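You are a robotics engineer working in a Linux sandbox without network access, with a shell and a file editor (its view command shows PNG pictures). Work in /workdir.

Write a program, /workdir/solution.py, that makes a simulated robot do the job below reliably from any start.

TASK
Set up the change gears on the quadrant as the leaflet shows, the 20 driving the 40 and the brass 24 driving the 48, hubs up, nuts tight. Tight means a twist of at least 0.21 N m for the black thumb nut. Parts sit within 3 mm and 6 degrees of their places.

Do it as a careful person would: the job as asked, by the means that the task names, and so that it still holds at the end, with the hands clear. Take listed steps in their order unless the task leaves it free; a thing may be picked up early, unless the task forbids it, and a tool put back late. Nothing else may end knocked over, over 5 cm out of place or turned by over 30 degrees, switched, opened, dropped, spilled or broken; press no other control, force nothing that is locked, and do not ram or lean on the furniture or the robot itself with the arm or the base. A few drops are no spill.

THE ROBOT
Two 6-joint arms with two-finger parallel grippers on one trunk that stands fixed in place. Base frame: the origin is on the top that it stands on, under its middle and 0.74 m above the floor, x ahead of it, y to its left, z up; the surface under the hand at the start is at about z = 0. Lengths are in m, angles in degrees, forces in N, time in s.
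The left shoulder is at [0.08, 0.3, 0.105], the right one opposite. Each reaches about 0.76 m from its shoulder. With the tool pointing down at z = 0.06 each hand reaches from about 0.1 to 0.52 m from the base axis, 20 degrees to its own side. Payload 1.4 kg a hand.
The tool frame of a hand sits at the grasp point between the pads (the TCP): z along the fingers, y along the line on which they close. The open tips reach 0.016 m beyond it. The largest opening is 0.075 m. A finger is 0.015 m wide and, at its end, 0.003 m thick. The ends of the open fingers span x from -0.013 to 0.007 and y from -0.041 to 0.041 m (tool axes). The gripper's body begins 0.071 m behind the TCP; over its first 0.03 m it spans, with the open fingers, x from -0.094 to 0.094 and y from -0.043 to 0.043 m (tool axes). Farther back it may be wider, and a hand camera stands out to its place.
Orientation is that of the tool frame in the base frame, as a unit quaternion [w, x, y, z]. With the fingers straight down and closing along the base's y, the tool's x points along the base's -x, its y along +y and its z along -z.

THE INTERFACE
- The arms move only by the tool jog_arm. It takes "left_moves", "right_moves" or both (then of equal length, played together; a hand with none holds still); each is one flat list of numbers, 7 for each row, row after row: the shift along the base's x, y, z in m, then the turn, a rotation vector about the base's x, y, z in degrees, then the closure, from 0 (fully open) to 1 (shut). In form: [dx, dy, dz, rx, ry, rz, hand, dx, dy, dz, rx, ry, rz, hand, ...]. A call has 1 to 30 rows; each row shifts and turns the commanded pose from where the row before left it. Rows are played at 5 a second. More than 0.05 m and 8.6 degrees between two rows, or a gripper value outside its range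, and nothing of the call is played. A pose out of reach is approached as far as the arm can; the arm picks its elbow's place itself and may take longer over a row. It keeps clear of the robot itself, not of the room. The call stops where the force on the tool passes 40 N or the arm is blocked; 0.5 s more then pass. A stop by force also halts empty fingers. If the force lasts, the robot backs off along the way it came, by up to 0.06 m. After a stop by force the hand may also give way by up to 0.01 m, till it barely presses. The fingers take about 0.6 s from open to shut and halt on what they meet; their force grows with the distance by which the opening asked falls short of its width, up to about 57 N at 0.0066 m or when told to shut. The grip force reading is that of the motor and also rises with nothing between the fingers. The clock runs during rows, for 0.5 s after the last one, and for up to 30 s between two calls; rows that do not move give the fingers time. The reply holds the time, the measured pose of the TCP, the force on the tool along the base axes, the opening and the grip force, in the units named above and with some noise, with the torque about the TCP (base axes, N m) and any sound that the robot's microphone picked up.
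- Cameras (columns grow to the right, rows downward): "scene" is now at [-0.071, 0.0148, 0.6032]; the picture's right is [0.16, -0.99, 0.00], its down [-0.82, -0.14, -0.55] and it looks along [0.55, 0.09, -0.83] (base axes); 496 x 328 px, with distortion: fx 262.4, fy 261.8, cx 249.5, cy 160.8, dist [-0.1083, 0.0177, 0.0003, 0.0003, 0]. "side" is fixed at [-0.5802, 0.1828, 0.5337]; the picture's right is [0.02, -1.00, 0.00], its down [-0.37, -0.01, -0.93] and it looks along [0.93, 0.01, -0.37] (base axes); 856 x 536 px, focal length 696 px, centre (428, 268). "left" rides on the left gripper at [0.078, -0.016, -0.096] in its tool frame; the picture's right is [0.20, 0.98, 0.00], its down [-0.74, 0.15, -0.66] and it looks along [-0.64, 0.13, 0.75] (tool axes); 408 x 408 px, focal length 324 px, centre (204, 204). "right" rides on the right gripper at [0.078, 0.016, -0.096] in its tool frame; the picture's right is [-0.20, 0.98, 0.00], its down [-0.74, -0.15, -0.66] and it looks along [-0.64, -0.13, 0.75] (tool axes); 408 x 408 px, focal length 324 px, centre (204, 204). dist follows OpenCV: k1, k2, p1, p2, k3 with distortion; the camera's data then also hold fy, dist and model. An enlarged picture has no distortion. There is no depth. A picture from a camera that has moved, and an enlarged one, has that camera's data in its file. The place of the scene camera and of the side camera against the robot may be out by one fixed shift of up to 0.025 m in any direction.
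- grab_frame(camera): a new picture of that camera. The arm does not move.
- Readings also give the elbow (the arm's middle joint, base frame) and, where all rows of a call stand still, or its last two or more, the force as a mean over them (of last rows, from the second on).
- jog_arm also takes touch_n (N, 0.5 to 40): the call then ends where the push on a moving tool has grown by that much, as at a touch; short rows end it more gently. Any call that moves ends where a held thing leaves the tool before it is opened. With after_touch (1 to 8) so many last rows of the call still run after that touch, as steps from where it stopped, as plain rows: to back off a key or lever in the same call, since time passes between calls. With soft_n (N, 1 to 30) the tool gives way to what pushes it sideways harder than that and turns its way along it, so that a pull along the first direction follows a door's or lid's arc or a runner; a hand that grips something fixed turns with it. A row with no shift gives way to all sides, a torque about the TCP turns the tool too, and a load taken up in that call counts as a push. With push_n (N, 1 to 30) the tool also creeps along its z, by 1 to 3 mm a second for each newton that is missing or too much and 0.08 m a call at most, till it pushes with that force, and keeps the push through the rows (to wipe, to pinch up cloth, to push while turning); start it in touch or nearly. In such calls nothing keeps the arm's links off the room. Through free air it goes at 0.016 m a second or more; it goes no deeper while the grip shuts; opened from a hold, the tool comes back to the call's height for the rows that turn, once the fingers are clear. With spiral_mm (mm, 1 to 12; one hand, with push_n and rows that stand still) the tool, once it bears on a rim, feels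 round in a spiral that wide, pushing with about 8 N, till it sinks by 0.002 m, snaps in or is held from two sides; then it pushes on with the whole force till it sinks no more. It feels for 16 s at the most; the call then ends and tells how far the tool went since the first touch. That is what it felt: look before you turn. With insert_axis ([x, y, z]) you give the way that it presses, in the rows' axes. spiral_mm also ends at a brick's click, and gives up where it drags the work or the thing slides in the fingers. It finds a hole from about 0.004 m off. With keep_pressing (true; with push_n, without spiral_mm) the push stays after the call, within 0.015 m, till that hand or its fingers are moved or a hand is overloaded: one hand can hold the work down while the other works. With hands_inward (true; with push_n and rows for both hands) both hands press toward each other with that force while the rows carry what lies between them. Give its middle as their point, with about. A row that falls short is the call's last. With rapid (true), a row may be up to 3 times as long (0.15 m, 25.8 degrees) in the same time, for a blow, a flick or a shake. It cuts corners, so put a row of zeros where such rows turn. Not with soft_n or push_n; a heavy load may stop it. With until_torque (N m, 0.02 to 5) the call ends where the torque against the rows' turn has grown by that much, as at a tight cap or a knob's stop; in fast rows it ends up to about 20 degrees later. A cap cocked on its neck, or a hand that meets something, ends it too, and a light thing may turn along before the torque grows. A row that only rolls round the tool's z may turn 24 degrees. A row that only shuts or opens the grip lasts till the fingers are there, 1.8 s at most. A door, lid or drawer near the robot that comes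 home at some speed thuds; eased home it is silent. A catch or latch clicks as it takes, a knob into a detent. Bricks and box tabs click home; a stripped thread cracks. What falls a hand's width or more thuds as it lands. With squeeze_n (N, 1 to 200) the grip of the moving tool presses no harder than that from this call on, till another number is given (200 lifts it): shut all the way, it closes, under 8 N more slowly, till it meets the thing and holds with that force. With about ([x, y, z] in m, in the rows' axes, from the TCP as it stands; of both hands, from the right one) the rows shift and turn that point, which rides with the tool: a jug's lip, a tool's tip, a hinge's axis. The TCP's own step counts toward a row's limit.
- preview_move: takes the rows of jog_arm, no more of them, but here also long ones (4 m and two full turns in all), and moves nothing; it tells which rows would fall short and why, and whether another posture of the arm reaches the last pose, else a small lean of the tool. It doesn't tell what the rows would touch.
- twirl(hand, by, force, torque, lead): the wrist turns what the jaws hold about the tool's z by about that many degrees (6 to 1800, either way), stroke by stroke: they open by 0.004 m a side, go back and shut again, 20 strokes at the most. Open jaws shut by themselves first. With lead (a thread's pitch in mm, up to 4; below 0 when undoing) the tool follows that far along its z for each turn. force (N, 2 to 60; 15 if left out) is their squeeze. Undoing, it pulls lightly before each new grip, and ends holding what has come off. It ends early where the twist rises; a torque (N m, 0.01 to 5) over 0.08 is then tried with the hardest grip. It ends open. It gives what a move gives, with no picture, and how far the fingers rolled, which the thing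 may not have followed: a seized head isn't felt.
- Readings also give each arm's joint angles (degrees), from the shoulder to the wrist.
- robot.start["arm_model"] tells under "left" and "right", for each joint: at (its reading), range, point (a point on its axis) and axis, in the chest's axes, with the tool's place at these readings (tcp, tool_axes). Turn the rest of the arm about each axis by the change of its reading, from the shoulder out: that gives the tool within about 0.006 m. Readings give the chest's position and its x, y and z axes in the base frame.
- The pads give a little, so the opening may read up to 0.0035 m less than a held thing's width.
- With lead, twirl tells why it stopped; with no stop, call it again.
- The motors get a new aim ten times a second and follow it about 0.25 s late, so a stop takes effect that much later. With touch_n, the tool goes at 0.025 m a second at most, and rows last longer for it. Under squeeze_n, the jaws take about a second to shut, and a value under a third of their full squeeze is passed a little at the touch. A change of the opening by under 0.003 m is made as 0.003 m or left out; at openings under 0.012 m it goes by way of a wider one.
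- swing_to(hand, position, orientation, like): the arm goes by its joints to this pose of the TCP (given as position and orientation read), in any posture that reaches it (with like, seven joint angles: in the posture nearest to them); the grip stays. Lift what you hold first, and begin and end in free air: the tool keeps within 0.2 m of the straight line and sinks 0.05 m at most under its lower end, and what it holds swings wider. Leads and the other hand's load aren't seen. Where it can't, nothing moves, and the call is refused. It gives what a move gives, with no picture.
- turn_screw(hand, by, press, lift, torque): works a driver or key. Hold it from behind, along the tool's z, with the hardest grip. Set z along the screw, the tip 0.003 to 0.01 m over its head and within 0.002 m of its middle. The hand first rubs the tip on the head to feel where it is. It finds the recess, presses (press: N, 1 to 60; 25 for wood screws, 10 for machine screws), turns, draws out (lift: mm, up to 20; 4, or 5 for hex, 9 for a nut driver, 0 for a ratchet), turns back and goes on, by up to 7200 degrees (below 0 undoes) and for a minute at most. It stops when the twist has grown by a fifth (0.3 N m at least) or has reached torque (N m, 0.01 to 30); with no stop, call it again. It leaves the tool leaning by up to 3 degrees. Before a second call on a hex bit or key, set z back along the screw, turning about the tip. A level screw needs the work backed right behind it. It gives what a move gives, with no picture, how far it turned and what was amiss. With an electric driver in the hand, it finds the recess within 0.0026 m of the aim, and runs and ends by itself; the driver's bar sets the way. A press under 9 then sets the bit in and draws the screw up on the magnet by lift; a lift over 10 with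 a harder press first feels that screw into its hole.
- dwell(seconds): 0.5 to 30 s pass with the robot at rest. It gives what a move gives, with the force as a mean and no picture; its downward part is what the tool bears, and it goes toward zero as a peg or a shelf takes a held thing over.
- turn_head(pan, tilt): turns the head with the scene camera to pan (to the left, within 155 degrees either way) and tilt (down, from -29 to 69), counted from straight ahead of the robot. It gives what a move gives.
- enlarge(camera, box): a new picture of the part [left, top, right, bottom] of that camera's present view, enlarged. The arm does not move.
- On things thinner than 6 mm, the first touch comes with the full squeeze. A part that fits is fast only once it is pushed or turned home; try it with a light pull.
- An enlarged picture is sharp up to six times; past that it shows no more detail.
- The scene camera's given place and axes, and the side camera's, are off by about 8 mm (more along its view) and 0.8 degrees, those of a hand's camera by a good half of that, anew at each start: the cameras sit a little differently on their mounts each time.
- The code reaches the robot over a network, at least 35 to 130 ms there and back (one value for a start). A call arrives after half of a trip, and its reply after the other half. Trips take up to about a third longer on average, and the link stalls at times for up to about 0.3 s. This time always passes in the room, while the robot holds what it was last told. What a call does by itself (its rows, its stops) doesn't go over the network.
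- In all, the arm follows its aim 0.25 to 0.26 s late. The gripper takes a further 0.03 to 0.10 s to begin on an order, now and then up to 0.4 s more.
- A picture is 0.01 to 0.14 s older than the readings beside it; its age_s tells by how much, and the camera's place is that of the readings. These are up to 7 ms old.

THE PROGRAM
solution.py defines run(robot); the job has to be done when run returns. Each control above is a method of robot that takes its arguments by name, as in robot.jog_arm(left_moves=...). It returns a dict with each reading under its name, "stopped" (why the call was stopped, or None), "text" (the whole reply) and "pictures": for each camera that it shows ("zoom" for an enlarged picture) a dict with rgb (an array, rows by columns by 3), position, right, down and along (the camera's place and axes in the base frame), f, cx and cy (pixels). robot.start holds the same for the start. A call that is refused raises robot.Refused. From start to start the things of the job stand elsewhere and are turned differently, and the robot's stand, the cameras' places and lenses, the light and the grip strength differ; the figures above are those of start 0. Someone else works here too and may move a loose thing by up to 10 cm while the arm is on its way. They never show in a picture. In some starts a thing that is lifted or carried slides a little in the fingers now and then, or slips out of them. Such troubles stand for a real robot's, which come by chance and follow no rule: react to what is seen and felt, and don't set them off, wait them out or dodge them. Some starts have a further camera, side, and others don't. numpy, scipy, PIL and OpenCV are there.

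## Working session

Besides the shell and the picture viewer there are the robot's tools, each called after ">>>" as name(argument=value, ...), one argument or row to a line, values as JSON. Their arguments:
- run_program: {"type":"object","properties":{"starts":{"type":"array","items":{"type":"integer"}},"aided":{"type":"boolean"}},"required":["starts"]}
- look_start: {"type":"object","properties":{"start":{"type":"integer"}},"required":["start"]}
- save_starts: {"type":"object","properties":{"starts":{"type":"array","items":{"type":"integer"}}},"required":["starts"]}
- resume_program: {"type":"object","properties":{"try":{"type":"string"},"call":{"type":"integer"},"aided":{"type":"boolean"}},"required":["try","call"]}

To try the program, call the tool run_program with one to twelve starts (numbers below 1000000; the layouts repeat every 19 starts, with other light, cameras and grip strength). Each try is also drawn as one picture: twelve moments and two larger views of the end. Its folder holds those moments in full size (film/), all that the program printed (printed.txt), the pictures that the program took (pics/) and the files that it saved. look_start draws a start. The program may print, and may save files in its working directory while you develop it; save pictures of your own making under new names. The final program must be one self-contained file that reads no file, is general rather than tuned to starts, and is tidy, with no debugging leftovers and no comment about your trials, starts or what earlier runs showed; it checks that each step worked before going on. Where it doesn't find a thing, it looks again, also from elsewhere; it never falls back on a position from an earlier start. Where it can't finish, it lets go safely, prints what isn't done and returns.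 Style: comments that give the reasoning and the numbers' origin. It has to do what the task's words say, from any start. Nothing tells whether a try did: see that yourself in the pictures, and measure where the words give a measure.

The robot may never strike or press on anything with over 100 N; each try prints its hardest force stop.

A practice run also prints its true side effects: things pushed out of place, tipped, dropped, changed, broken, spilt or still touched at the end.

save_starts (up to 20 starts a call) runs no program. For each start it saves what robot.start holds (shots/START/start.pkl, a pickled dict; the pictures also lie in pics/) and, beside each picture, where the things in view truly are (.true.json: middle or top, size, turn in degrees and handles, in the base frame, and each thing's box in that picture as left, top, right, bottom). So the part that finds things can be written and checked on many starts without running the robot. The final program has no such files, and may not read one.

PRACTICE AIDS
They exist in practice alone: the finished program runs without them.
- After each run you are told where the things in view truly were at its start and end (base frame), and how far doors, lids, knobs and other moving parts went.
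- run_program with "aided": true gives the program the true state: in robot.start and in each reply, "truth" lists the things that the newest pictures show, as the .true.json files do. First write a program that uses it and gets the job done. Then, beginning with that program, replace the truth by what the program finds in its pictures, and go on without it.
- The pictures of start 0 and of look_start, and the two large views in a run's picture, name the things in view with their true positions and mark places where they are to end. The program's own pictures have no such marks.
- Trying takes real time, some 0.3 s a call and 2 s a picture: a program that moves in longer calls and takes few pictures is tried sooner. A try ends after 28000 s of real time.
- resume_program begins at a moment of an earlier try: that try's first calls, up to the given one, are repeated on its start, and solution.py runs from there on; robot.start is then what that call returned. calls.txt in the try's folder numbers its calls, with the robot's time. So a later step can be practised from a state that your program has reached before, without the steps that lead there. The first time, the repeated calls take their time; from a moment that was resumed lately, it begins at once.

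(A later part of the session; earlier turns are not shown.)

>>> run_program(
  starts=[330,331,332,333,334,335,336,337,338,339,340,341],
  aided=false,
)

```text
start 330: the program ran to its end; ended at 2424 s after 1243 calls; force stops 0; side effects: none; picture: runs/036_start330/film.png
truly, at the start (base frame, m): keyed bush middle [0.552, 0.3, 0.022], turned 102.0 degrees; gear washer middle [0.22, 0.095, 0.023], turned -116.0 degrees; keyed bush middle [0.377, 0.324, 0.022], turned -86.0 degrees; gear washer middle [0.199, 0.051, 0.023], turned -116.0 degrees; keyed bush middle [0.456, 0.36, 0.022], turned 82.0 degrees; gear washer middle [0.178, 0.008, 0.023], turned -116.0 degrees; twenty tooth gear middle [0.49, 0.108, 0.01], turned -84.0 degrees; forty tooth gear middle [0.583, 0.409, 0.01], turned -37.0 degrees; twenty-four tooth gear middle [0.359, 0.49, 0.01], turned 125.0 degrees; forty-eight tooth gear middle [0.376, -0.026, 0.01], turned -119.0 degrees; red gear spacer middle [0.295, 0.031, 0.01], turned 46.0 degrees; red gear spacer middle [0.154, -0.1, 0.01], turned -146.0 degrees; black thumb nut middle [0.291, 0.251, 0.009], turned 17.0 degrees; black thumb nut middle [0.197, -0.261, 0.009], turned -94.0 degrees; black thumb nut middle [0.283, -0.18, 0.009], turned -77.0 degrees; peg strip middle [0.199, 0.051, 0.012], turned -116.0 degrees
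truly, at the end (base frame, m): keyed bush middle [0.364, 0.137, 0.056], turned 136.0 degrees; gear washer middle [0.456, 0.229, 0.081], turned -56.0 degrees; keyed bush middle [0.455, 0.228, 0.056], turned 171.0 degrees; gear washer middle [0.403, 0.197, 0.081], turned -9.0 degrees; keyed bush middle [0.403, 0.198, 0.056], turned 161.0 degrees; gear washer middle [0.364, 0.137, 0.081], turned -71.0 degrees; twenty tooth gear middle [0.455, 0.228, 0.048], turned 172.0 degrees; forty tooth gear middle [0.404, 0.198, 0.048], turned 161.0 degrees; twenty-four tooth gear middle [0.403, 0.198, 0.068], turned 162.0 degrees; forty-eight tooth gear middle [0.364, 0.137, 0.068], turned 136.0 degrees; red gear spacer middle [0.364, 0.137, 0.048], turned 139.0 degrees; red gear spacer middle [0.456, 0.228, 0.068], turned 171.0 degrees; black thumb nut middle [0.455, 0.228, 0.093], turned 89.0 degrees; black thumb nut middle [0.364, 0.137, 0.093], turned 82.0 degrees; black thumb nut middle [0.403, 0.198, 0.093], turned 45.0 degrees; peg strip middle [0.199, 0.052, 0.012], turned -116.0 degrees
The change gears are set up and the nuts are tight.

start 331: the program ran to its end; ended at 319 s after 197 calls; force stops 0; side effects: none; picture: runs/036_start331/film.png
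truly, at the start (base frame, m): keyed bush middle [0.352, 0.537, 0.022], turned -125.0 degrees; gear washer middle [0.313, -0.059, 0.023], turned -163.0 degrees; keyed bush middle [0.462, 0.319, 0.022], turned -95.0 degrees; gear washer middle [0.268, -0.074, 0.023], turned -163.0 degrees; keyed bush middle [0.652, 0.481, 0.022], turned -92.0 degrees; gear washer middle [0.222, -0.088, 0.023], turned -163.0 degrees; twenty tooth gear middle [0.693, 0.424, 0.01], turned 30.0 degrees; forty tooth gear middle [0.328, 0.419, 0.01], turned 17.0 degrees; twenty-four tooth gear middle [0.554, 0.224, 0.01], turned 59.0 degrees; forty-eight tooth gear middle [0.391, 0.035, 0.01], turned 31.0 degrees; red gear spacer middle [0.127, -0.088, 0.01], turned -163.0 degrees; red gear spacer middle [0.333, -0.145, 0.01], turned 83.0 degrees; black thumb nut middle [0.223, 0.134, 0.009], turned -126.0 degrees; black thumb nut middle [0.165, 0.163, 0.009], turned -171.0 degrees; black thumb nut middle [0.108, -0.154, 0.009], turned -148.0 degrees; peg strip middle [0.268, -0.074, 0.012], turned -163.0 degrees
truly, at the end (base frame, m): keyed bush middle [0.403, 0.198, 0.056], turned 164.0 degrees; gear washer middle [0.313, -0.059, 0.023], turned -163.0 degrees; keyed bush middle [0.456, 0.228, 0.056], turned -175.0 degrees; gear washer middle [0.268, -0.074, 0.023], turned -163.0 degrees; keyed bush middle [0.747, 0.501, 0.022], turned -89.0 degrees; gear washer middle [0.222, -0.088, 0.023], turned -163.0 degrees; twenty tooth gear middle [0.693, 0.424, 0.01], turned 30.0 degrees; forty tooth gear middle [0.328, 0.419, 0.01], turned 17.0 degrees; twenty-four tooth gear middle [0.554, 0.224, 0.01], turned 59.0 degrees; forty-eight tooth gear middle [0.391, 0.035, 0.01], turned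 31.0 degrees; red gear spacer middle [0.127, -0.088, 0.01], turned -163.0 degrees; red gear spacer middle [0.333, -0.145, 0.01], turned 83.0 degrees; black thumb nut middle [0.223, 0.134, 0.009], turned -126.0 degrees; black thumb nut middle [0.165, 0.163, 0.009], turned -171.0 degrees; black thumb nut middle [0.108, -0.154, 0.009], turned -148.0 degrees; peg strip middle [0.268, -0.074, 0.012], turned -163.0 degrees
Trouble: the fingers did not get hold of the bush
Trouble: the bush is not where it was
Trouble: neither hand can get at the bush
Trouble: neither hand can get at the bush
Trouble: neither hand can get at the bush
Trouble: neither hand can get at the bush
Trouble: neither hand can get at the bush
Trouble: neither hand can get at the bush
Trouble: neither hand can get at the bush
Trouble: neither hand can get at the bush
Trouble: neither hand can get at the bush
Trouble: neither hand can get at the bush
Trouble: neither hand can get at the bush
Trouble: neither hand can get at the bush
Trouble: neither hand can get at the bush
Stopped: all attempts at one step failed
Not done: bush on stud C, 20-tooth gear on stud A, spacer on stud C, 40-tooth gear on stud B, spacer on stud A, 24-tooth gear on stud B, 48-tooth gear on stud C, washer on stud A, washer on stud B, washer on stud C, nut on stud A, nut on stud B, nut on stud C

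start 332: the program ran to its end; ended at 2302 s after 1230 calls; force stops 0; side effects: none; picture: runs/036_start332/film.png
truly, at the start (base frame, m): keyed bush middle [0.402, 0.192, 0.022], turned 120.0 degrees; gear washer middle [0.13, 0.142, 0.023], turned -150.0 degrees; keyed bush middle [0.569, 0.51, 0.022], turned 8.0 degrees; gear washer middle [0.089, 0.117, 0.023], turned -150.0 degrees; keyed bush middle [0.416, 0.368, 0.022], turned 108.0 degrees; gear washer middle [0.048, 0.093, 0.023], turned -150.0 degrees; twenty tooth gear middle [0.235, 0.198, 0.01], turned -152.0 degrees; forty tooth gear middle [0.5, 0.316, 0.01], turned 95.0 degrees; twenty-four tooth gear middle [0.362, 0.452, 0.01], turned -75.0 degrees; forty-eight tooth gear middle [0.276, 0.02, 0.01], turned -128.0 degrees; red gear spacer middle [0.102, -0.131, 0.01], turned -73.0 degrees; red gear spacer middle [0.128, -0.07, 0.01], turned -119.0 degrees; black thumb nut middle [0.337, 0.363, 0.01], turned 100.0 degrees; black thumb nut middle [0.204, 0.283, 0.009], turned 168.0 degrees; black thumb nut middle [0.185, 0.06, 0.009], turned 160.0 degrees; gear leaflet middle [0.581, 0.07, 0.133], turned -135.0 degrees
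truly, at the end (base frame, m): keyed bush middle [0.385, 0.299, 0.056], turned 176.0 degrees; gear washer middle [0.385, 0.299, 0.081], turned -45.0 degrees; keyed bush middle [0.293, 0.208, 0.056], turned 156.0 degrees; gear washer middle [0.333, 0.268, 0.081], turned 0.0 degrees; keyed bush middle [0.332, 0.268, 0.056], turned 171.0 degrees; gear washer middle [0.293, 0.208, 0.081], turned -135.0 degrees; twenty tooth gear middle [0.385, 0.299, 0.048], turned 175.0 degrees; forty tooth gear middle [0.332, 0.268, 0.048], turned 168.0 degrees; twenty-four tooth gear middle [0.332, 0.268, 0.068], turned 171.0 degrees; forty-eight tooth gear middle [0.293, 0.208, 0.068], turned 153.0 degrees; red gear spacer middle [0.385, 0.299, 0.068], turned 175.0 degrees; red gear spacer middle [0.293, 0.208, 0.048], turned 154.0 degrees; black thumb nut middle [0.385, 0.299, 0.093], turned 106.0 degrees; black thumb nut middle [0.332, 0.269, 0.093], turned -158.0 degrees; black thumb nut middle [0.293, 0.208, 0.093], turned -93.0 degrees; gear leaflet middle [0.581, 0.07, 0.133], turned -135.0 degrees
Trouble: the left arm has no clear way
Trouble: the left arm stopped in row 11 (left hand): the held thing left the tool; the commanded pose is now the measured one
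Trouble: the left arm stopped in row 9 (left hand): the held thing left the tool; the commanded pose is now the measured one
The change gears are set up and the nuts are tight.

start 333: the program ran to its end; ended at 2483 s after 1266 calls; force stops 0; side effects: none; picture: runs/036_start333/film.png
truly, at the start (base frame, m): keyed bush middle [0.54, 0.357, 0.022], turned -145.0 degrees; gear washer middle [0.289, -0.026, 0.023], turned -148.0 degrees; keyed bush middle [0.333, 0.297, 0.022], turned -54.0 degrees; gear washer middle [0.248, -0.051, 0.023], turned -148.0 degrees; keyed bush middle [0.626, 0.245, 0.022], turned 66.0 degrees; gear washer middle [0.208, -0.077, 0.023], turned -148.0 degrees; twenty tooth gear middle [0.275, 0.396, 0.01], turned -99.0 degrees; forty tooth gear middle [0.697, 0.443, 0.01], turned 5.0 degrees; twenty-four tooth gear middle [0.411, 0.437, 0.01], turned -133.0 degrees; forty-eight tooth gear middle [0.456, 0.055, 0.01], turned -56.0 degrees; red gear spacer middle [0.289, -0.216, 0.01], turned -13.0 degrees; red gear spacer middle [0.376, -0.086, 0.01], turned -40.0 degrees; black thumb nut middle [0.228, 0.044, 0.009], turned 96.0 degrees; black thumb nut middle [0.104, -0.152, 0.009], turned 165.0 degrees; black thumb nut middle [0.136, -0.056, 0.009], turned 140.0 degrees; peg strip middle [0.248, -0.051, 0.012], turned -148.0 degrees
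truly, at the end (base frame, m): keyed bush middle [0.403, 0.198, 0.056], turned 180.0 degrees; gear washer middle [0.456, 0.229, 0.081], turned -54.0 degrees; keyed bush middle [0.455, 0.228, 0.056], turned 173.0 degrees; gear washer middle [0.403, 0.198, 0.081], turned -11.0 degrees; keyed bush middle [0.364, 0.137, 0.056], turned 154.0 degrees; gear washer middle [0.364, 0.137, 0.081], turned -103.0 degrees; twenty tooth gear middle [0.456, 0.228, 0.048], turned 174.0 degrees; forty tooth gear middle [0.403, 0.198, 0.048], turned 179.0 degrees; twenty-four tooth gear middle [0.403, 0.197, 0.068], turned -179.0 degrees; forty-eight tooth gear middle [0.363, 0.137, 0.068], turned 156.0 degrees; red gear spacer middle [0.456, 0.228, 0.068], turned 175.0 degrees; red gear spacer middle [0.364, 0.137, 0.048], turned 153.0 degrees; black thumb nut middle [0.455, 0.228, 0.093], turned -135.0 degrees; black thumb nut middle [0.364, 0.137, 0.093], turned -46.0 degrees; black thumb nut middle [0.403, 0.198, 0.093], turned -76.0 degrees; peg strip middle [0.248, -0.051, 0.012], turned -148.0 degrees
The change gears are set up and the nuts are tight.

start 334: the program ran to its end; ended at 2545 s after 1318 calls; force stops 0; side effects: none; picture: runs/036_start334/film.png
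truly, at the start (base frame, m): keyed bush middle [0.641, 0.401, 0.022], turned 117.0 degrees; gear washer middle [0.195, 0.056, 0.023], turned -149.0 degrees; keyed bush middle [0.198, 0.235, 0.022], turned -21.0 degrees; gear washer middle [0.154, 0.031, 0.023], turned -149.0 degrees; keyed bush middle [0.313, 0.255, 0.022], turned -40.0 degrees; gear washer middle [0.113, 0.006, 0.023], turned -149.0 degrees; twenty tooth gear middle [0.54, 0.299, 0.01], turned 34.0 degrees; forty tooth gear middle [0.492, 0.103, 0.01], turned -150.0 degrees; twenty-four tooth gear middle [0.495, 0.376, 0.01], turned 42.0 degrees; forty-eight tooth gear middle [0.313, -0.274, 0.01], turned 99.0 degrees; red gear spacer middle [0.45, -0.003, 0.01], turned -126.0 degrees; red gear spacer middle [0.304, 0.072, 0.01], turned -135.0 degrees; black thumb nut middle [0.218, -0.181, 0.009], turned -63.0 degrees; black thumb nut middle [0.311, 0.401, 0.009], turned -96.0 degrees; black thumb nut middle [0.356, 0.028, 0.009], turned 147.0 degrees; gear leaflet middle [0.643, -0.004, 0.133], turned -135.0 degrees
truly, at the end (base frame, m): keyed bush middle [0.363, 0.137, 0.056], turned 137.0 degrees; gear washer middle [0.455, 0.228, 0.081], turned -134.0 degrees; keyed bush middle [0.403, 0.198, 0.056], turned -115.0 degrees; gear washer middle [0.403, 0.198, 0.081], turned -13.0 degrees; keyed bush middle [0.456, 0.229, 0.056], turned -158.0 degrees; gear washer middle [0.363, 0.138, 0.081], turned -103.0 degrees; twenty tooth gear middle [0.456, 0.229, 0.048], turned -157.0 degrees; forty tooth gear middle [0.403, 0.198, 0.048], turned -115.0 degrees; twenty-four tooth gear middle [0.403, 0.198, 0.068], turned -114.0 degrees; forty-eight tooth gear middle [0.363, 0.137, 0.068],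 turned 140.0 degrees; red gear spacer middle [0.456, 0.229, 0.068], turned -158.0 degrees; red gear spacer middle [0.363, 0.137, 0.048], turned 136.0 degrees; black thumb nut middle [0.364, 0.137, 0.093], turned 53.0 degrees; black thumb nut middle [0.403, 0.198, 0.093], turned -68.0 degrees; black thumb nut middle [0.455, 0.228, 0.093], turned -128.0 degrees; peg strip middle [0.154, 0.032, 0.012], turned -148.0 degrees
The change gears are set up and the nuts are tight.

start 335: the program ran to its end; ended at 2287 s after 1193 calls; force stops 0; side effects: none; picture: runs/036_start335/film.png
truly, at the start (base frame, m): keyed bush middle [0.519, 0.306, 0.022], turned -153.0 degrees; gear washer middle [0.169, 0.114, 0.023], turned -115.0 degrees; keyed bush middle [0.672, 0.221, 0.022], turned 17.0 degrees; gear washer middle [0.149, 0.07, 0.023], turned -115.0 degrees; keyed bush middle [0.395, 0.394, 0.022], turned -108.0 degrees; gear washer middle [0.128, 0.027, 0.023], turned -115.0 degrees; twenty tooth gear middle [0.707, 0.45, 0.01], turned -124.0 degrees; forty tooth gear middle [0.243, 0.393, 0.01], turned -143.0 degrees; twenty-four tooth gear middle [0.569, 0.22, 0.01], turned -71.0 degrees; forty-eight tooth gear middle [0.447, 0.027, 0.01], turned -135.0 degrees; red gear spacer middle [0.243, -0.032, 0.01], turned -136.0 degrees; red gear spacer middle [0.221, -0.099, 0.01], turned 133.0 degrees; black thumb nut middle [0.302, 0.248, 0.009], turned 1.0 degrees; black thumb nut middle [0.151, -0.092, 0.009], turned 112.0 degrees; black thumb nut middle [0.298, -0.062, 0.009], turned 123.0 degrees; thirty-two tooth gear middle [0.721, 0.311, 0.01], turned -132.0 degrees
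truly, at the end (base frame, m): keyed bush middle [0.456, 0.228, 0.056], turned -173.0 degrees; gear washer middle [0.456, 0.229, 0.081], turned -55.0 degrees; keyed bush middle [0.364, 0.137, 0.056], turned 137.0 degrees; gear washer middle [0.403, 0.198, 0.081], turned -26.0 degrees; keyed bush middle [0.403, 0.198, 0.056], turned -180.0 degrees; gear washer middle [0.364, 0.137, 0.081], turned -71.0 degrees; twenty tooth gear middle [0.456, 0.229, 0.048], turned -174.0 degrees; forty tooth gear middle [0.403, 0.198, 0.048], turned -179.0 degrees; twenty-four tooth gear middle [0.403, 0.198, 0.068], turned 179.0 degrees; forty-eight tooth gear middle [0.364, 0.137, 0.068], turned 135.0 degrees; red gear spacer middle [0.364, 0.138, 0.048], turned 136.0 degrees; red gear spacer middle [0.456, 0.229, 0.068], turned -173.0 degrees; black thumb nut middle [0.455, 0.228, 0.093], turned 51.0 degrees; black thumb nut middle [0.364, 0.137, 0.093], turned -128.0 degrees; black thumb nut middle [0.403, 0.198, 0.093], turned -126.0 degrees; gear leaflet middle [0.621, -0.027, 0.133], turned -135.0 degrees
Trouble: the fingers did not get hold of the 20-tooth gear
The change gears are set up and the nuts are tight.

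start 336: the program ran to its end; ended at 2325 s after 1257 calls; force stops 0; side effects: none; picture: runs/036_start336/film.png
truly, at the start (base frame, m): keyed bush middle [0.54, 0.21, 0.022], turned 60.0 degrees; gear washer middle [0.205, 0.097, 0.023], turned -131.0 degrees; keyed bush middle [0.281, 0.418, 0.022], turned 167.0 degrees; gear washer middle [0.173, 0.061, 0.023], turned -131.0 degrees; keyed bush middle [0.474, 0.471, 0.022], turned 90.0 degrees; gear washer middle [0.141, 0.025, 0.023], turned -131.0 degrees; twenty tooth gear middle [0.525, 0.118, 0.01], turned 162.0 degrees; forty tooth gear middle [0.692, 0.437, 0.01], turned 107.0 degrees; twenty-four tooth gear middle [0.486, 0.325, 0.01], turned -173.0 degrees; forty-eight tooth gear middle [0.414, 0.027, 0.01], turned -170.0 degrees; red gear spacer middle [0.185, -0.042, 0.01], turned -151.0 degrees; red gear spacer middle [0.273, -0.131, 0.01], turned 104.0 degrees; black thumb nut middle [0.375, -0.172, 0.009], turned -141.0 degrees; black thumb nut middle [0.332, -0.056, 0.009], turned 108.0 degrees; black thumb nut middle [0.243, 0.274, 0.009], turned -100.0 degrees; gear leaflet middle [0.642, -0.004, 0.133], turned -135.0 degrees
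truly, at the end (base frame, m): keyed bush middle [0.456, 0.228, 0.056], turned 149.0 degrees; gear washer middle [0.456, 0.229, 0.081], turned -56.0 degrees; keyed bush middle [0.403, 0.198, 0.056], turned 157.0 degrees; gear washer middle [0.403, 0.198, 0.081], turned -26.0 degrees; keyed bush middle [0.363, 0.137, 0.056], turned 147.0 degrees; gear washer middle [0.363, 0.138, 0.081], turned -88.0 degrees; twenty tooth gear middle [0.456, 0.228, 0.048], turned 147.0 degrees; forty tooth gear middle [0.403, 0.199, 0.048], turned 155.0 degrees; twenty-four tooth gear middle [0.403, 0.198, 0.068], turned 157.0 degrees; forty-eight tooth gear middle [0.363, 0.137, 0.068], turned 145.0 degrees; red gear spacer middle [0.363, 0.137, 0.048], turned 145.0 degrees; red gear spacer middle [0.456, 0.229, 0.068], turned 149.0 degrees; black thumb nut middle [0.364, 0.137, 0.093], turned -3.0 degrees; black thumb nut middle [0.403, 0.198, 0.093], turned -146.0 degrees; black thumb nut middle [0.455, 0.228, 0.093], turned -53.0 degrees; peg strip middle [0.173, 0.061, 0.012], turned -131.0 degrees
Trouble: the fingers did not get hold of the 20-tooth gear
The change gears are set up and the nuts are tight.

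start 337: the program ran to its end; ended at 2173 s after 1172 calls; force stops 0; side effects: none; picture: runs/036_start337/film.png
truly, at the start (base frame, m): keyed bush middle [0.619, 0.342, 0.022], turned -138.0 degrees; gear washer middle [0.252, 0.009, 0.023], turned -138.0 degrees; keyed bush middle [0.349, 0.519, 0.022], turned 77.0 degrees; gear washer middle [0.217, -0.023, 0.023], turned -138.0 degrees; keyed bush middle [0.553, 0.353, 0.022], turned -142.0 degrees; gear washer middle [0.181, -0.055, 0.023], turned -138.0 degrees; twenty tooth gear middle [0.716, 0.473, 0.01], turned -163.0 degrees; forty tooth gear middle [0.575, 0.466, 0.01], turned 168.0 degrees; twenty-four tooth gear middle [0.56, 0.178, 0.01], turned 156.0 degrees; forty-eight tooth gear middle [0.258, 0.251, 0.01], turned 31.0 degrees; red gear spacer middle [0.34, 0.083, 0.01], turned -24.0 degrees; red gear spacer middle [0.418, -0.029, 0.01], turned 28.0 degrees; black thumb nut middle [0.493, 0.056, 0.009], turned 58.0 degrees; black thumb nut middle [0.346, 0.368, 0.009], turned -152.0 degrees; black thumb nut middle [0.203, 0.169, 0.009], turned -156.0 degrees; peg strip middle [0.217, -0.023, 0.012], turned -138.0 degrees
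truly, at the end (base frame, m): keyed bush middle [0.403, 0.198, 0.056], turned 161.0 degrees; gear washer middle [0.455, 0.229, 0.081], turned -138.0 degrees; keyed bush middle [0.364, 0.137, 0.056], turned 134.0 degrees; gear washer middle [0.403, 0.198, 0.081], turned -2.0 degrees; keyed bush middle [0.456, 0.228, 0.056], turned -175.0 degrees; gear washer middle [0.363, 0.138, 0.081], turned -93.0 degrees; twenty tooth gear middle [0.456, 0.228, 0.048], turned -176.0 degrees; forty tooth gear middle [0.403, 0.198, 0.048], turned 164.0 degrees; twenty-four tooth gear middle [0.403, 0.199, 0.068], turned 161.0 degrees; forty-eight tooth gear middle [0.364, 0.137, 0.068], turned 136.0 degrees; red gear spacer middle [0.456, 0.228, 0.068], turned -175.0 degrees; black thumb nut middle [0.455, 0.228, 0.093], turned 127.0 degrees; black thumb nut middle [0.403, 0.198, 0.093], turned -122.0 degrees; black thumb nut middle [0.364, 0.137, 0.093], turned -78.0 degrees; peg strip middle [0.216, -0.022, 0.012], turned -137.0 degrees; gear leaflet middle [0.609, -0.041, 0.133], turned -135.0 degrees
Trouble: the fingers did not get hold of the 20-tooth gear
The change gears are set up and the nuts are tight.

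start 338: the program ran to its end; ended at 2531 s after 1281 calls; force stops 0; side effects: none; picture: runs/036_start338/film.png
truly, at the start (base frame, m): keyed bush middle [0.477, 0.47, 0.022], turned 77.0 degrees; gear washer middle [0.164, 0.105, 0.023], turned -121.0 degrees; keyed bush middle [0.441, 0.304, 0.022], turned 108.0 degrees; gear washer middle [0.139, 0.064, 0.023], turned -121.0 degrees; keyed bush middle [0.326, 0.547, 0.022], turned 141.0 degrees; gear washer middle [0.114, 0.023, 0.023], turned -121.0 degrees; twenty tooth gear middle [0.663, 0.497, 0.01], turned 36.0 degrees; forty tooth gear middle [0.539, 0.61, 0.01], turned 156.0 degrees; twenty-four tooth gear middle [0.321, 0.381, 0.01], turned -61.0 degrees; forty-eight tooth gear middle [0.296, -0.025, 0.01], turned -43.0 degrees; red gear spacer middle [0.227, -0.138, 0.01], turned 162.0 degrees; red gear spacer middle [0.144, -0.116, 0.01], turned -75.0 degrees; black thumb nut middle [0.44, 0.112, 0.009], turned 131.0 degrees; black thumb nut middle [0.289, 0.125, 0.009], turned -120.0 degrees; black thumb nut middle [0.282, 0.303, 0.009], turned 168.0 degrees; thirty-two tooth gear middle [0.686, 0.346, 0.01], turned -132.0 degrees
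truly, at the end (base frame, m): keyed bush middle [0.368, 0.234, 0.056], turned 87.0 degrees; gear washer middle [0.42, 0.264, 0.081], turned -47.0 degrees; keyed bush middle [0.42, 0.264, 0.056], turned 102.0 degrees; gear washer middle [0.368, 0.234, 0.081], turned -2.0 degrees; keyed bush middle [0.328, 0.172, 0.056], turned 155.0 degrees; gear washer middle [0.328, 0.173, 0.081], turned -62.0 degrees; twenty tooth gear middle [0.421, 0.264, 0.048], turned 102.0 degrees; forty tooth gear middle [0.368, 0.234, 0.048], turned 89.0 degrees; twenty-four tooth gear middle [0.368, 0.233, 0.068], turned 89.0 degrees; forty-eight tooth gear middle [0.328, 0.173, 0.068], turned 157.0 degrees; red gear spacer middle [0.329, 0.172, 0.048], turned 156.0 degrees; red gear spacer middle [0.421, 0.264, 0.068], turned 104.0 degrees; black thumb nut middle [0.328, 0.173, 0.093], turned -158.0 degrees; black thumb nut middle [0.42, 0.264, 0.093], turned 64.0 degrees; black thumb nut middle [0.368, 0.233, 0.093], turned -135.0 degrees; gear leaflet middle [0.575, -0.009, 0.133], turned -134.0 degrees
Trouble: the fingers did not get hold of the 20-tooth gear
The change gears are set up and the nuts are tight.

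start 339: the program ran to its end; ended at 2355 s after 1240 calls; force stops 0; side effects: none; picture: runs/036_start339/film.png
truly, at the start (base frame, m): keyed bush middle [0.629, 0.195, 0.022], turned -61.0 degrees; gear washer middle [0.234, 0.05, 0.023], turned -137.0 degrees; keyed bush middle [0.366, 0.489, 0.022], turned -18.0 degrees; gear washer middle [0.199, 0.017, 0.023], turned -137.0 degrees; keyed bush middle [0.308, 0.242, 0.022], turned 162.0 degrees; gear washer middle [0.164, -0.015, 0.023], turned -137.0 degrees; twenty tooth gear middle [0.435, 0.338, 0.01], turned 10.0 degrees; forty tooth gear middle [0.636, 0.459, 0.01], turned -169.0 degrees; twenty-four tooth gear middle [0.525, 0.234, 0.01], turned 64.0 degrees; forty-eight tooth gear middle [0.482, 0.099, 0.01], turned 99.0 degrees; red gear spacer middle [0.217, -0.166, 0.01], turned 91.0 degrees; red gear spacer middle [0.275, 0.129, 0.01], turned -49.0 degrees; black thumb nut middle [0.346, 0.018, 0.009], turned -10.0 degrees; black thumb nut middle [0.304, 0.085, 0.009], turned 127.0 degrees; black thumb nut middle [0.336, -0.221, 0.009], turned -21.0 degrees; thirty-two tooth gear middle [0.721, 0.311, 0.01], turned -132.0 degrees
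truly, at the end (base frame, m): keyed bush middle [0.403, 0.198, 0.056], turned 124.0 degrees; gear washer middle [0.456, 0.229, 0.081], turned -47.0 degrees; keyed bush middle [0.364, 0.137, 0.056], turned 166.0 degrees; gear washer middle [0.403, 0.197, 0.081], turned -17.0 degrees; keyed bush middle [0.456, 0.228, 0.056], turned 168.0 degrees; gear washer middle [0.363, 0.138, 0.081], turned -92.0 degrees; twenty tooth gear middle [0.456, 0.228, 0.048], turned 169.0 degrees; forty tooth gear middle [0.403, 0.199, 0.048], turned 127.0 degrees; twenty-four tooth gear middle [0.403, 0.198, 0.068], turned 125.0 degrees; forty-eight tooth gear middle [0.364, 0.137, 0.068], turned 169.0 degrees; red gear spacer middle [0.456, 0.228, 0.068], turned 167.0 degrees; red gear spacer middle [0.364, 0.137, 0.048], turned 165.0 degrees; black thumb nut middle [0.403, 0.198, 0.093], turned 88.0 degrees; black thumb nut middle [0.455, 0.228, 0.093], turned -63.0 degrees; black thumb nut middle [0.364, 0.137, 0.093], turned 109.0 degrees; peg strip middle [0.198, 0.019, 0.012], turned -136.0 degrees
The change gears are set up and the nuts are tight.

start 340: the program ran to its end; ended at 2752 s after 1509 calls; force stops 0; side effects: none; picture: runs/036_start340/film.png
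truly, at the start (base frame, m): keyed bush middle [0.569, 0.409, 0.022], turned -164.0 degrees; gear washer middle [0.252, -0.007, 0.023], turned -142.0 degrees; keyed bush middle [0.617, 0.369, 0.022], turned -144.0 degrees; gear washer middle [0.214, -0.037, 0.023], turned -142.0 degrees; keyed bush middle [0.355, 0.494, 0.022], turned 74.0 degrees; gear washer middle [0.177, -0.067, 0.023], turned -142.0 degrees; twenty tooth gear middle [0.439, 0.365, 0.01], turned 168.0 degrees; forty tooth gear middle [0.638, 0.243, 0.01], turned -36.0 degrees; twenty-four tooth gear middle [0.532, 0.278, 0.01], turned 81.0 degrees; forty-eight tooth gear middle [0.263, -0.154, 0.01], turned -161.0 degrees; red gear spacer middle [0.392, 0.023, 0.01], turned -168.0 degrees; red gear spacer middle [0.087, -0.126, 0.01], turned 57.0 degrees; black thumb nut middle [0.339, 0.106, 0.009], turned -41.0 degrees; black thumb nut middle [0.149, 0.055, 0.009], turned -10.0 degrees; black thumb nut middle [0.54, 0.138, 0.009], turned 167.0 degrees; peg strip middle [0.214, -0.037, 0.012], turned -142.0 degrees
truly, at the end (base frame, m): keyed bush middle [0.456, 0.228, 0.056], turned 160.0 degrees; gear washer middle [0.456, 0.229, 0.081], turned -68.0 degrees; keyed bush middle [0.403, 0.198, 0.056], turned 160.0 degrees; gear washer middle [0.402, 0.198, 0.081], turned -7.0 degrees; keyed bush middle [0.364, 0.137, 0.056], turned 136.0 degrees; gear washer middle [0.363, 0.137, 0.081], turned -96.0 degrees; twenty tooth gear middle [0.456, 0.228, 0.048], turned 161.0 degrees; forty tooth gear middle [0.403, 0.198, 0.048], turned 158.0 degrees; twenty-four tooth gear middle [0.403, 0.198, 0.068], turned 161.0 degrees; forty-eight tooth gear middle [0.363, 0.137, 0.068], turned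 137.0 degrees; red gear spacer middle [0.363, 0.137, 0.048], turned 137.0 degrees; red gear spacer middle [0.456, 0.228, 0.068], turned 160.0 degrees; black thumb nut middle [0.455, 0.228, 0.093], turned 52.0 degrees; black thumb nut middle [0.364, 0.137, 0.093], turned 102.0 degrees; black thumb nut middle [0.403, 0.198, 0.093], turned 169.0 degrees; peg strip middle [0.213, -0.037, 0.012], turned -141.0 degrees
Trouble: the spacer is not where it was
The change gears are set up and the nuts are tight.

start 341: the program ran to its end; ended at 2388 s after 1245 calls; force stops 0; side effects: none; picture: runs/036_start341/film.png
truly, at the start (base frame, m): keyed bush middle [0.407, 0.308, 0.022], turned -105.0 degrees; gear washer middle [0.183, 0.078, 0.023], turned -126.0 degrees; keyed bush middle [0.454, 0.256, 0.022], turned -64.0 degrees; gear washer middle [0.155, 0.039, 0.023], turned -126.0 degrees; keyed bush middle [0.485, 0.601, 0.022], turned -48.0 degrees; gear washer middle [0.127, 0.0, 0.023], turned -126.0 degrees; twenty tooth gear middle [0.422, 0.498, 0.01], turned -44.0 degrees; forty tooth gear middle [0.534, 0.42, 0.01], turned 66.0 degrees; twenty-four tooth gear middle [0.27, 0.345, 0.01], turned 144.0 degrees; forty-eight tooth gear middle [0.339, 0.019, 0.01], turned 52.0 degrees; red gear spacer middle [0.134, 0.141, 0.01], turned -37.0 degrees; red gear spacer middle [0.25, -0.077, 0.01], turned -24.0 degrees; black thumb nut middle [0.467, 0.199, 0.009], turned -30.0 degrees; black thumb nut middle [0.118, 0.225, 0.009], turned 167.0 degrees; black thumb nut middle [0.253, -0.291, 0.009], turned -174.0 degrees; thirty-two tooth gear middle [0.651, 0.311, 0.01], turned -132.0 degrees
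truly, at the end (base frame, m): keyed bush middle [0.385, 0.228, 0.056], turned 179.0 degrees; gear washer middle [0.385, 0.228, 0.081], turned -50.0 degrees; keyed bush middle [0.332, 0.198, 0.056], turned 168.0 degrees; gear washer middle [0.333, 0.198, 0.081], turned -21.0 degrees; keyed bush middle [0.293, 0.137, 0.056], turned 172.0 degrees; gear washer middle [0.293, 0.138, 0.081], turned -81.0 degrees; twenty tooth gear middle [0.385, 0.229, 0.048], turned 179.0 degrees; forty tooth gear middle [0.332, 0.199, 0.048], turned 167.0 degrees; twenty-four tooth gear middle [0.332, 0.199, 0.068], turned 167.0 degrees; forty-eight tooth gear middle [0.293, 0.138, 0.068], turned 171.0 degrees; red gear spacer middle [0.293, 0.137, 0.048], turned 171.0 degrees; red gear spacer middle [0.385, 0.228, 0.068], turned 179.0 degrees; black thumb nut middle [0.385, 0.228, 0.093], turned 30.0 degrees; black thumb nut middle [0.332, 0.198, 0.093], turned -86.0 degrees; black thumb nut middle [0.293, 0.137, 0.093], turned -41.0 degrees; gear leaflet middle [0.515, -0.062, 0.133], turned -137.0 degrees
Trouble: the fingers did not get hold of the nut
The change gears are set up and the nuts are tight.
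```

```bash
cd /workdir; grep -v "  v[0-9]" runs/036_start331/log.txt | sed -n '/===== bush C/,$p' | cut -c1-330 | head -30; for s in 335 336 337 338 341; do grep -B4 -A9 -m1 "SHUT" runs/036_start$s/log.txt | grep "SHUT\|plan ->\|examine" | cut -c1-190; echo; done; grep -B6 -A3 "no clear way" runs/036_start332/log.txt | grep -v "  v[0-9]" | cut -c1-220 | head -20
```

```text
[147] ===== bush C t 240.0
[147] plan -> ('bush', [654.9, 486.0, 0.0], 0, False, 'left', 'direct', False, 'q', [16.0, 55.0, 54.0, 28.0, -2.0, 0.0], 'pitch', 44, 'lean', 44)
[153]   key -96.0 best -96 0.54 rival 0.41 az 60
[153] examine -> ('trim', [2.1, -1.8, -2.7])
[153] plan -> ('bush', [654.9, 486.0, 0.0], -96, True, 'left', 'direct', False, 'q', [9.0, 61.0, 44.0, 38.0, -36.0, -34.0], 'pitch', 50, 'lean', 50)
[159]   key -93.0 best -93 0.67 rival 0.42 az 26
[159] examine -> ('trim', [2.5, 0.9, -3.2])
[159] plan -> ('bush', [654.9, 486.0, 0.0], -93, True, 'left', 'direct', False, 'q', [9.0, 61.0, 44.0, 38.0, -36.0, -35.0], 'pitch', 50, 'lean', 50)
[170] SHUT 18 0.0 0.2 [651.4, 481.3, 29.8] [0.2, 0.0, 0.3]
[172] take TROUBLE the fingers did not get hold of the bush
[172] PRINT Trouble: the fingers did not get hold of the bush
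[172] free_hand ('left', [628.5, 444.6, 88.6], None, 32.099999999999994)
[173] free_hand -> left
[173] ===== bush C t 281.5
[173] plan -> ('bush', [654.9, 486.0, 0.0], -93, True, 'left', 'direct', False, 'q', [9.0, 61.0, 44.0, 38.0, -36.0, -35.0], 'pitch', 50, 'lean', 50)
[178] measure_fallen -> (False, 'bush', [655.0, 486.0, 22.0], 'tilt', 0, 'bottom', 0.0, False, 'true', [])
[179] take_stock -> [('was', 222.0, -85.0), ('was', 268.0, -70.0), ('was', 315.0, -56.0), ('48-', 393.0, 38.0), ('nut', 224.0, 138.0), ('nut', 168.0, 168.0), ('nut', 108.0, -151.0), ('spa', 334.0, -143.0), ('40-', 333.0, 427.0), ('20-', 700.0, 430.0), ('32-', 725.0, 315.0), ('24-', 558.0, 226.0), ('spa', 128.0, -84.0), ('bus', 7
[179] examine TROUBLE the bush is not where it was
[179] PRINT Trouble: the bush is not where it was
[179] free_hand ('left', [627.7, 443.9, 92.6], None, 32.099999999999994)
[180] free_hand -> left
[180] ===== bush C t 286.4
[180] plan -> None
[180] drag TROUBLE neither hand can get at the bush
[180] PRINT Trouble: neither hand can get at the bush
[180] free_hand ('left', [627.5, 444.0, 92.4], None, 45.900000000000006)
[181] free_hand -> left
[181] ===== bush C t 287.9
[181] plan -> None
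[181] drag TROUBLE neither hand can get at the bush
[283] examine -> ('trim', [6.5, 1.2, -4.3])
[283] plan -> ('20-tooth gear', [648.7, 435.8, 0.0], -131, True, 'left', 'direct', False, 'q', [12.0, 52.0, 61.0, 27.0, -0.0, -1.0], 'pitch', 44, 'lean', 44)
[294] SHUT 31 43.3 31.6 [643.6, 434.8, 22.1] [1.4, 0.6, 0.6]

[250] examine -> ('trim', [5.6, 2.0, -3.3])
[250] plan -> ('20-tooth gear', [510.4, 115.8, 0.0], 162, True, 'left', 'direct', True, 'q', [-21.0, 47.0, 60.0, 54.0, 2.0, 2.0], 'pitch', 16, 'lean', 16)
[259] SHUT 31 43.0 33.9 [507.4, 116.9, 24.8] [2.3, -0.2, 0.5]

[253] examine -> ('trim', [8.2, -0.4, -6.0])
[253] plan -> ('20-tooth gear', [707.8, 465.2, 0.0], -163, True, 'left', 'direct', False, 'q', [14.0, 65.0, 38.0, 26.0, -6.0, -3.0], 'pitch', 50, 'lean', 50)
[265] SHUT 31 42.9 31.9 [699.4, 461.5, 14.9] [-1.1, 0.1, -0.2]

[236] examine -> ('trim', [5.1, 0.4, -3.5])
[236] plan -> ('20-tooth gear', [682.4, 496.8, 0.0], 35, True, 'left', 'direct', False, 'q', [17.0, 61.0, 44.0, 33.0, -2.0, 3.0], 'pitch', 44, 'lean', 44)
[245] SHUT 31 38.6 31.1 [675.8, 496.1, 25.0] [-1.1, 0.3, 0.2]

[1082] plan -> ('nut', [235.5, -3.5, 0.0], 63, False, 'left', 'direct', True, 'q', [-58.0, 19.0, 106.0, 46.0, 2.0, 1.0], 'pitch', 8, 'lean', 8)
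[1090] examine -> ('trim', [0.0, 0.0, -7.5])
[1090] plan -> ('nut', [240.5, -6.1, 0.0], 63, False, 'left', 'direct', True, 'q', [-57.0, 19.0, 104.0, 48.0, 2.0, 1.0], 'pitch', 8, 'lean', 8)
[1096] SHUT 28 0.5 0.0 [238.5, -1.9, 18.0] [0.3, 0.2, 0.0]
[1102] plan -> ('nut', [240.5, -6.1, 0.0], 63, False, 'left', 'direct', True, 'q', [-56.0, 19.0, 104.0, 48.0, -0.0, -18.0], 'pitch', 8, 'lean', 8)

[311] inspect -> ('C', 0.0, [np.float64(154.9)])
[311] plan -> ('spacer', [142.4, -86.4, 0.0], 0, False, 'left', 'direct', True, 'q', [-80.0, 27.0, 94.0, 51.0, 1.0, -2.0], 'pitch', 8, 'lean', 8)
[317]   key -120.0 best -120 0.37 rival 0.20 az 132
[317] examine -> ('trim', [0.2, 3.3, -7.7])
[317] plan -> ('spacer', [142.4, -86.4, 0.0], -120, True, 'left', 'direct', True, 'q', [-77.0, 27.0, 93.0, 58.0, -7.0, -70.0], 'pitch', 8, 'lean', 8)
[319] PRINT Trouble: the left arm has no clear way
[319] free_hand ('left', [141.5, -73.7, 74.3], None, 46.1)
[320] free_hand -> left
[320] ===== spacer C t 531.5
```

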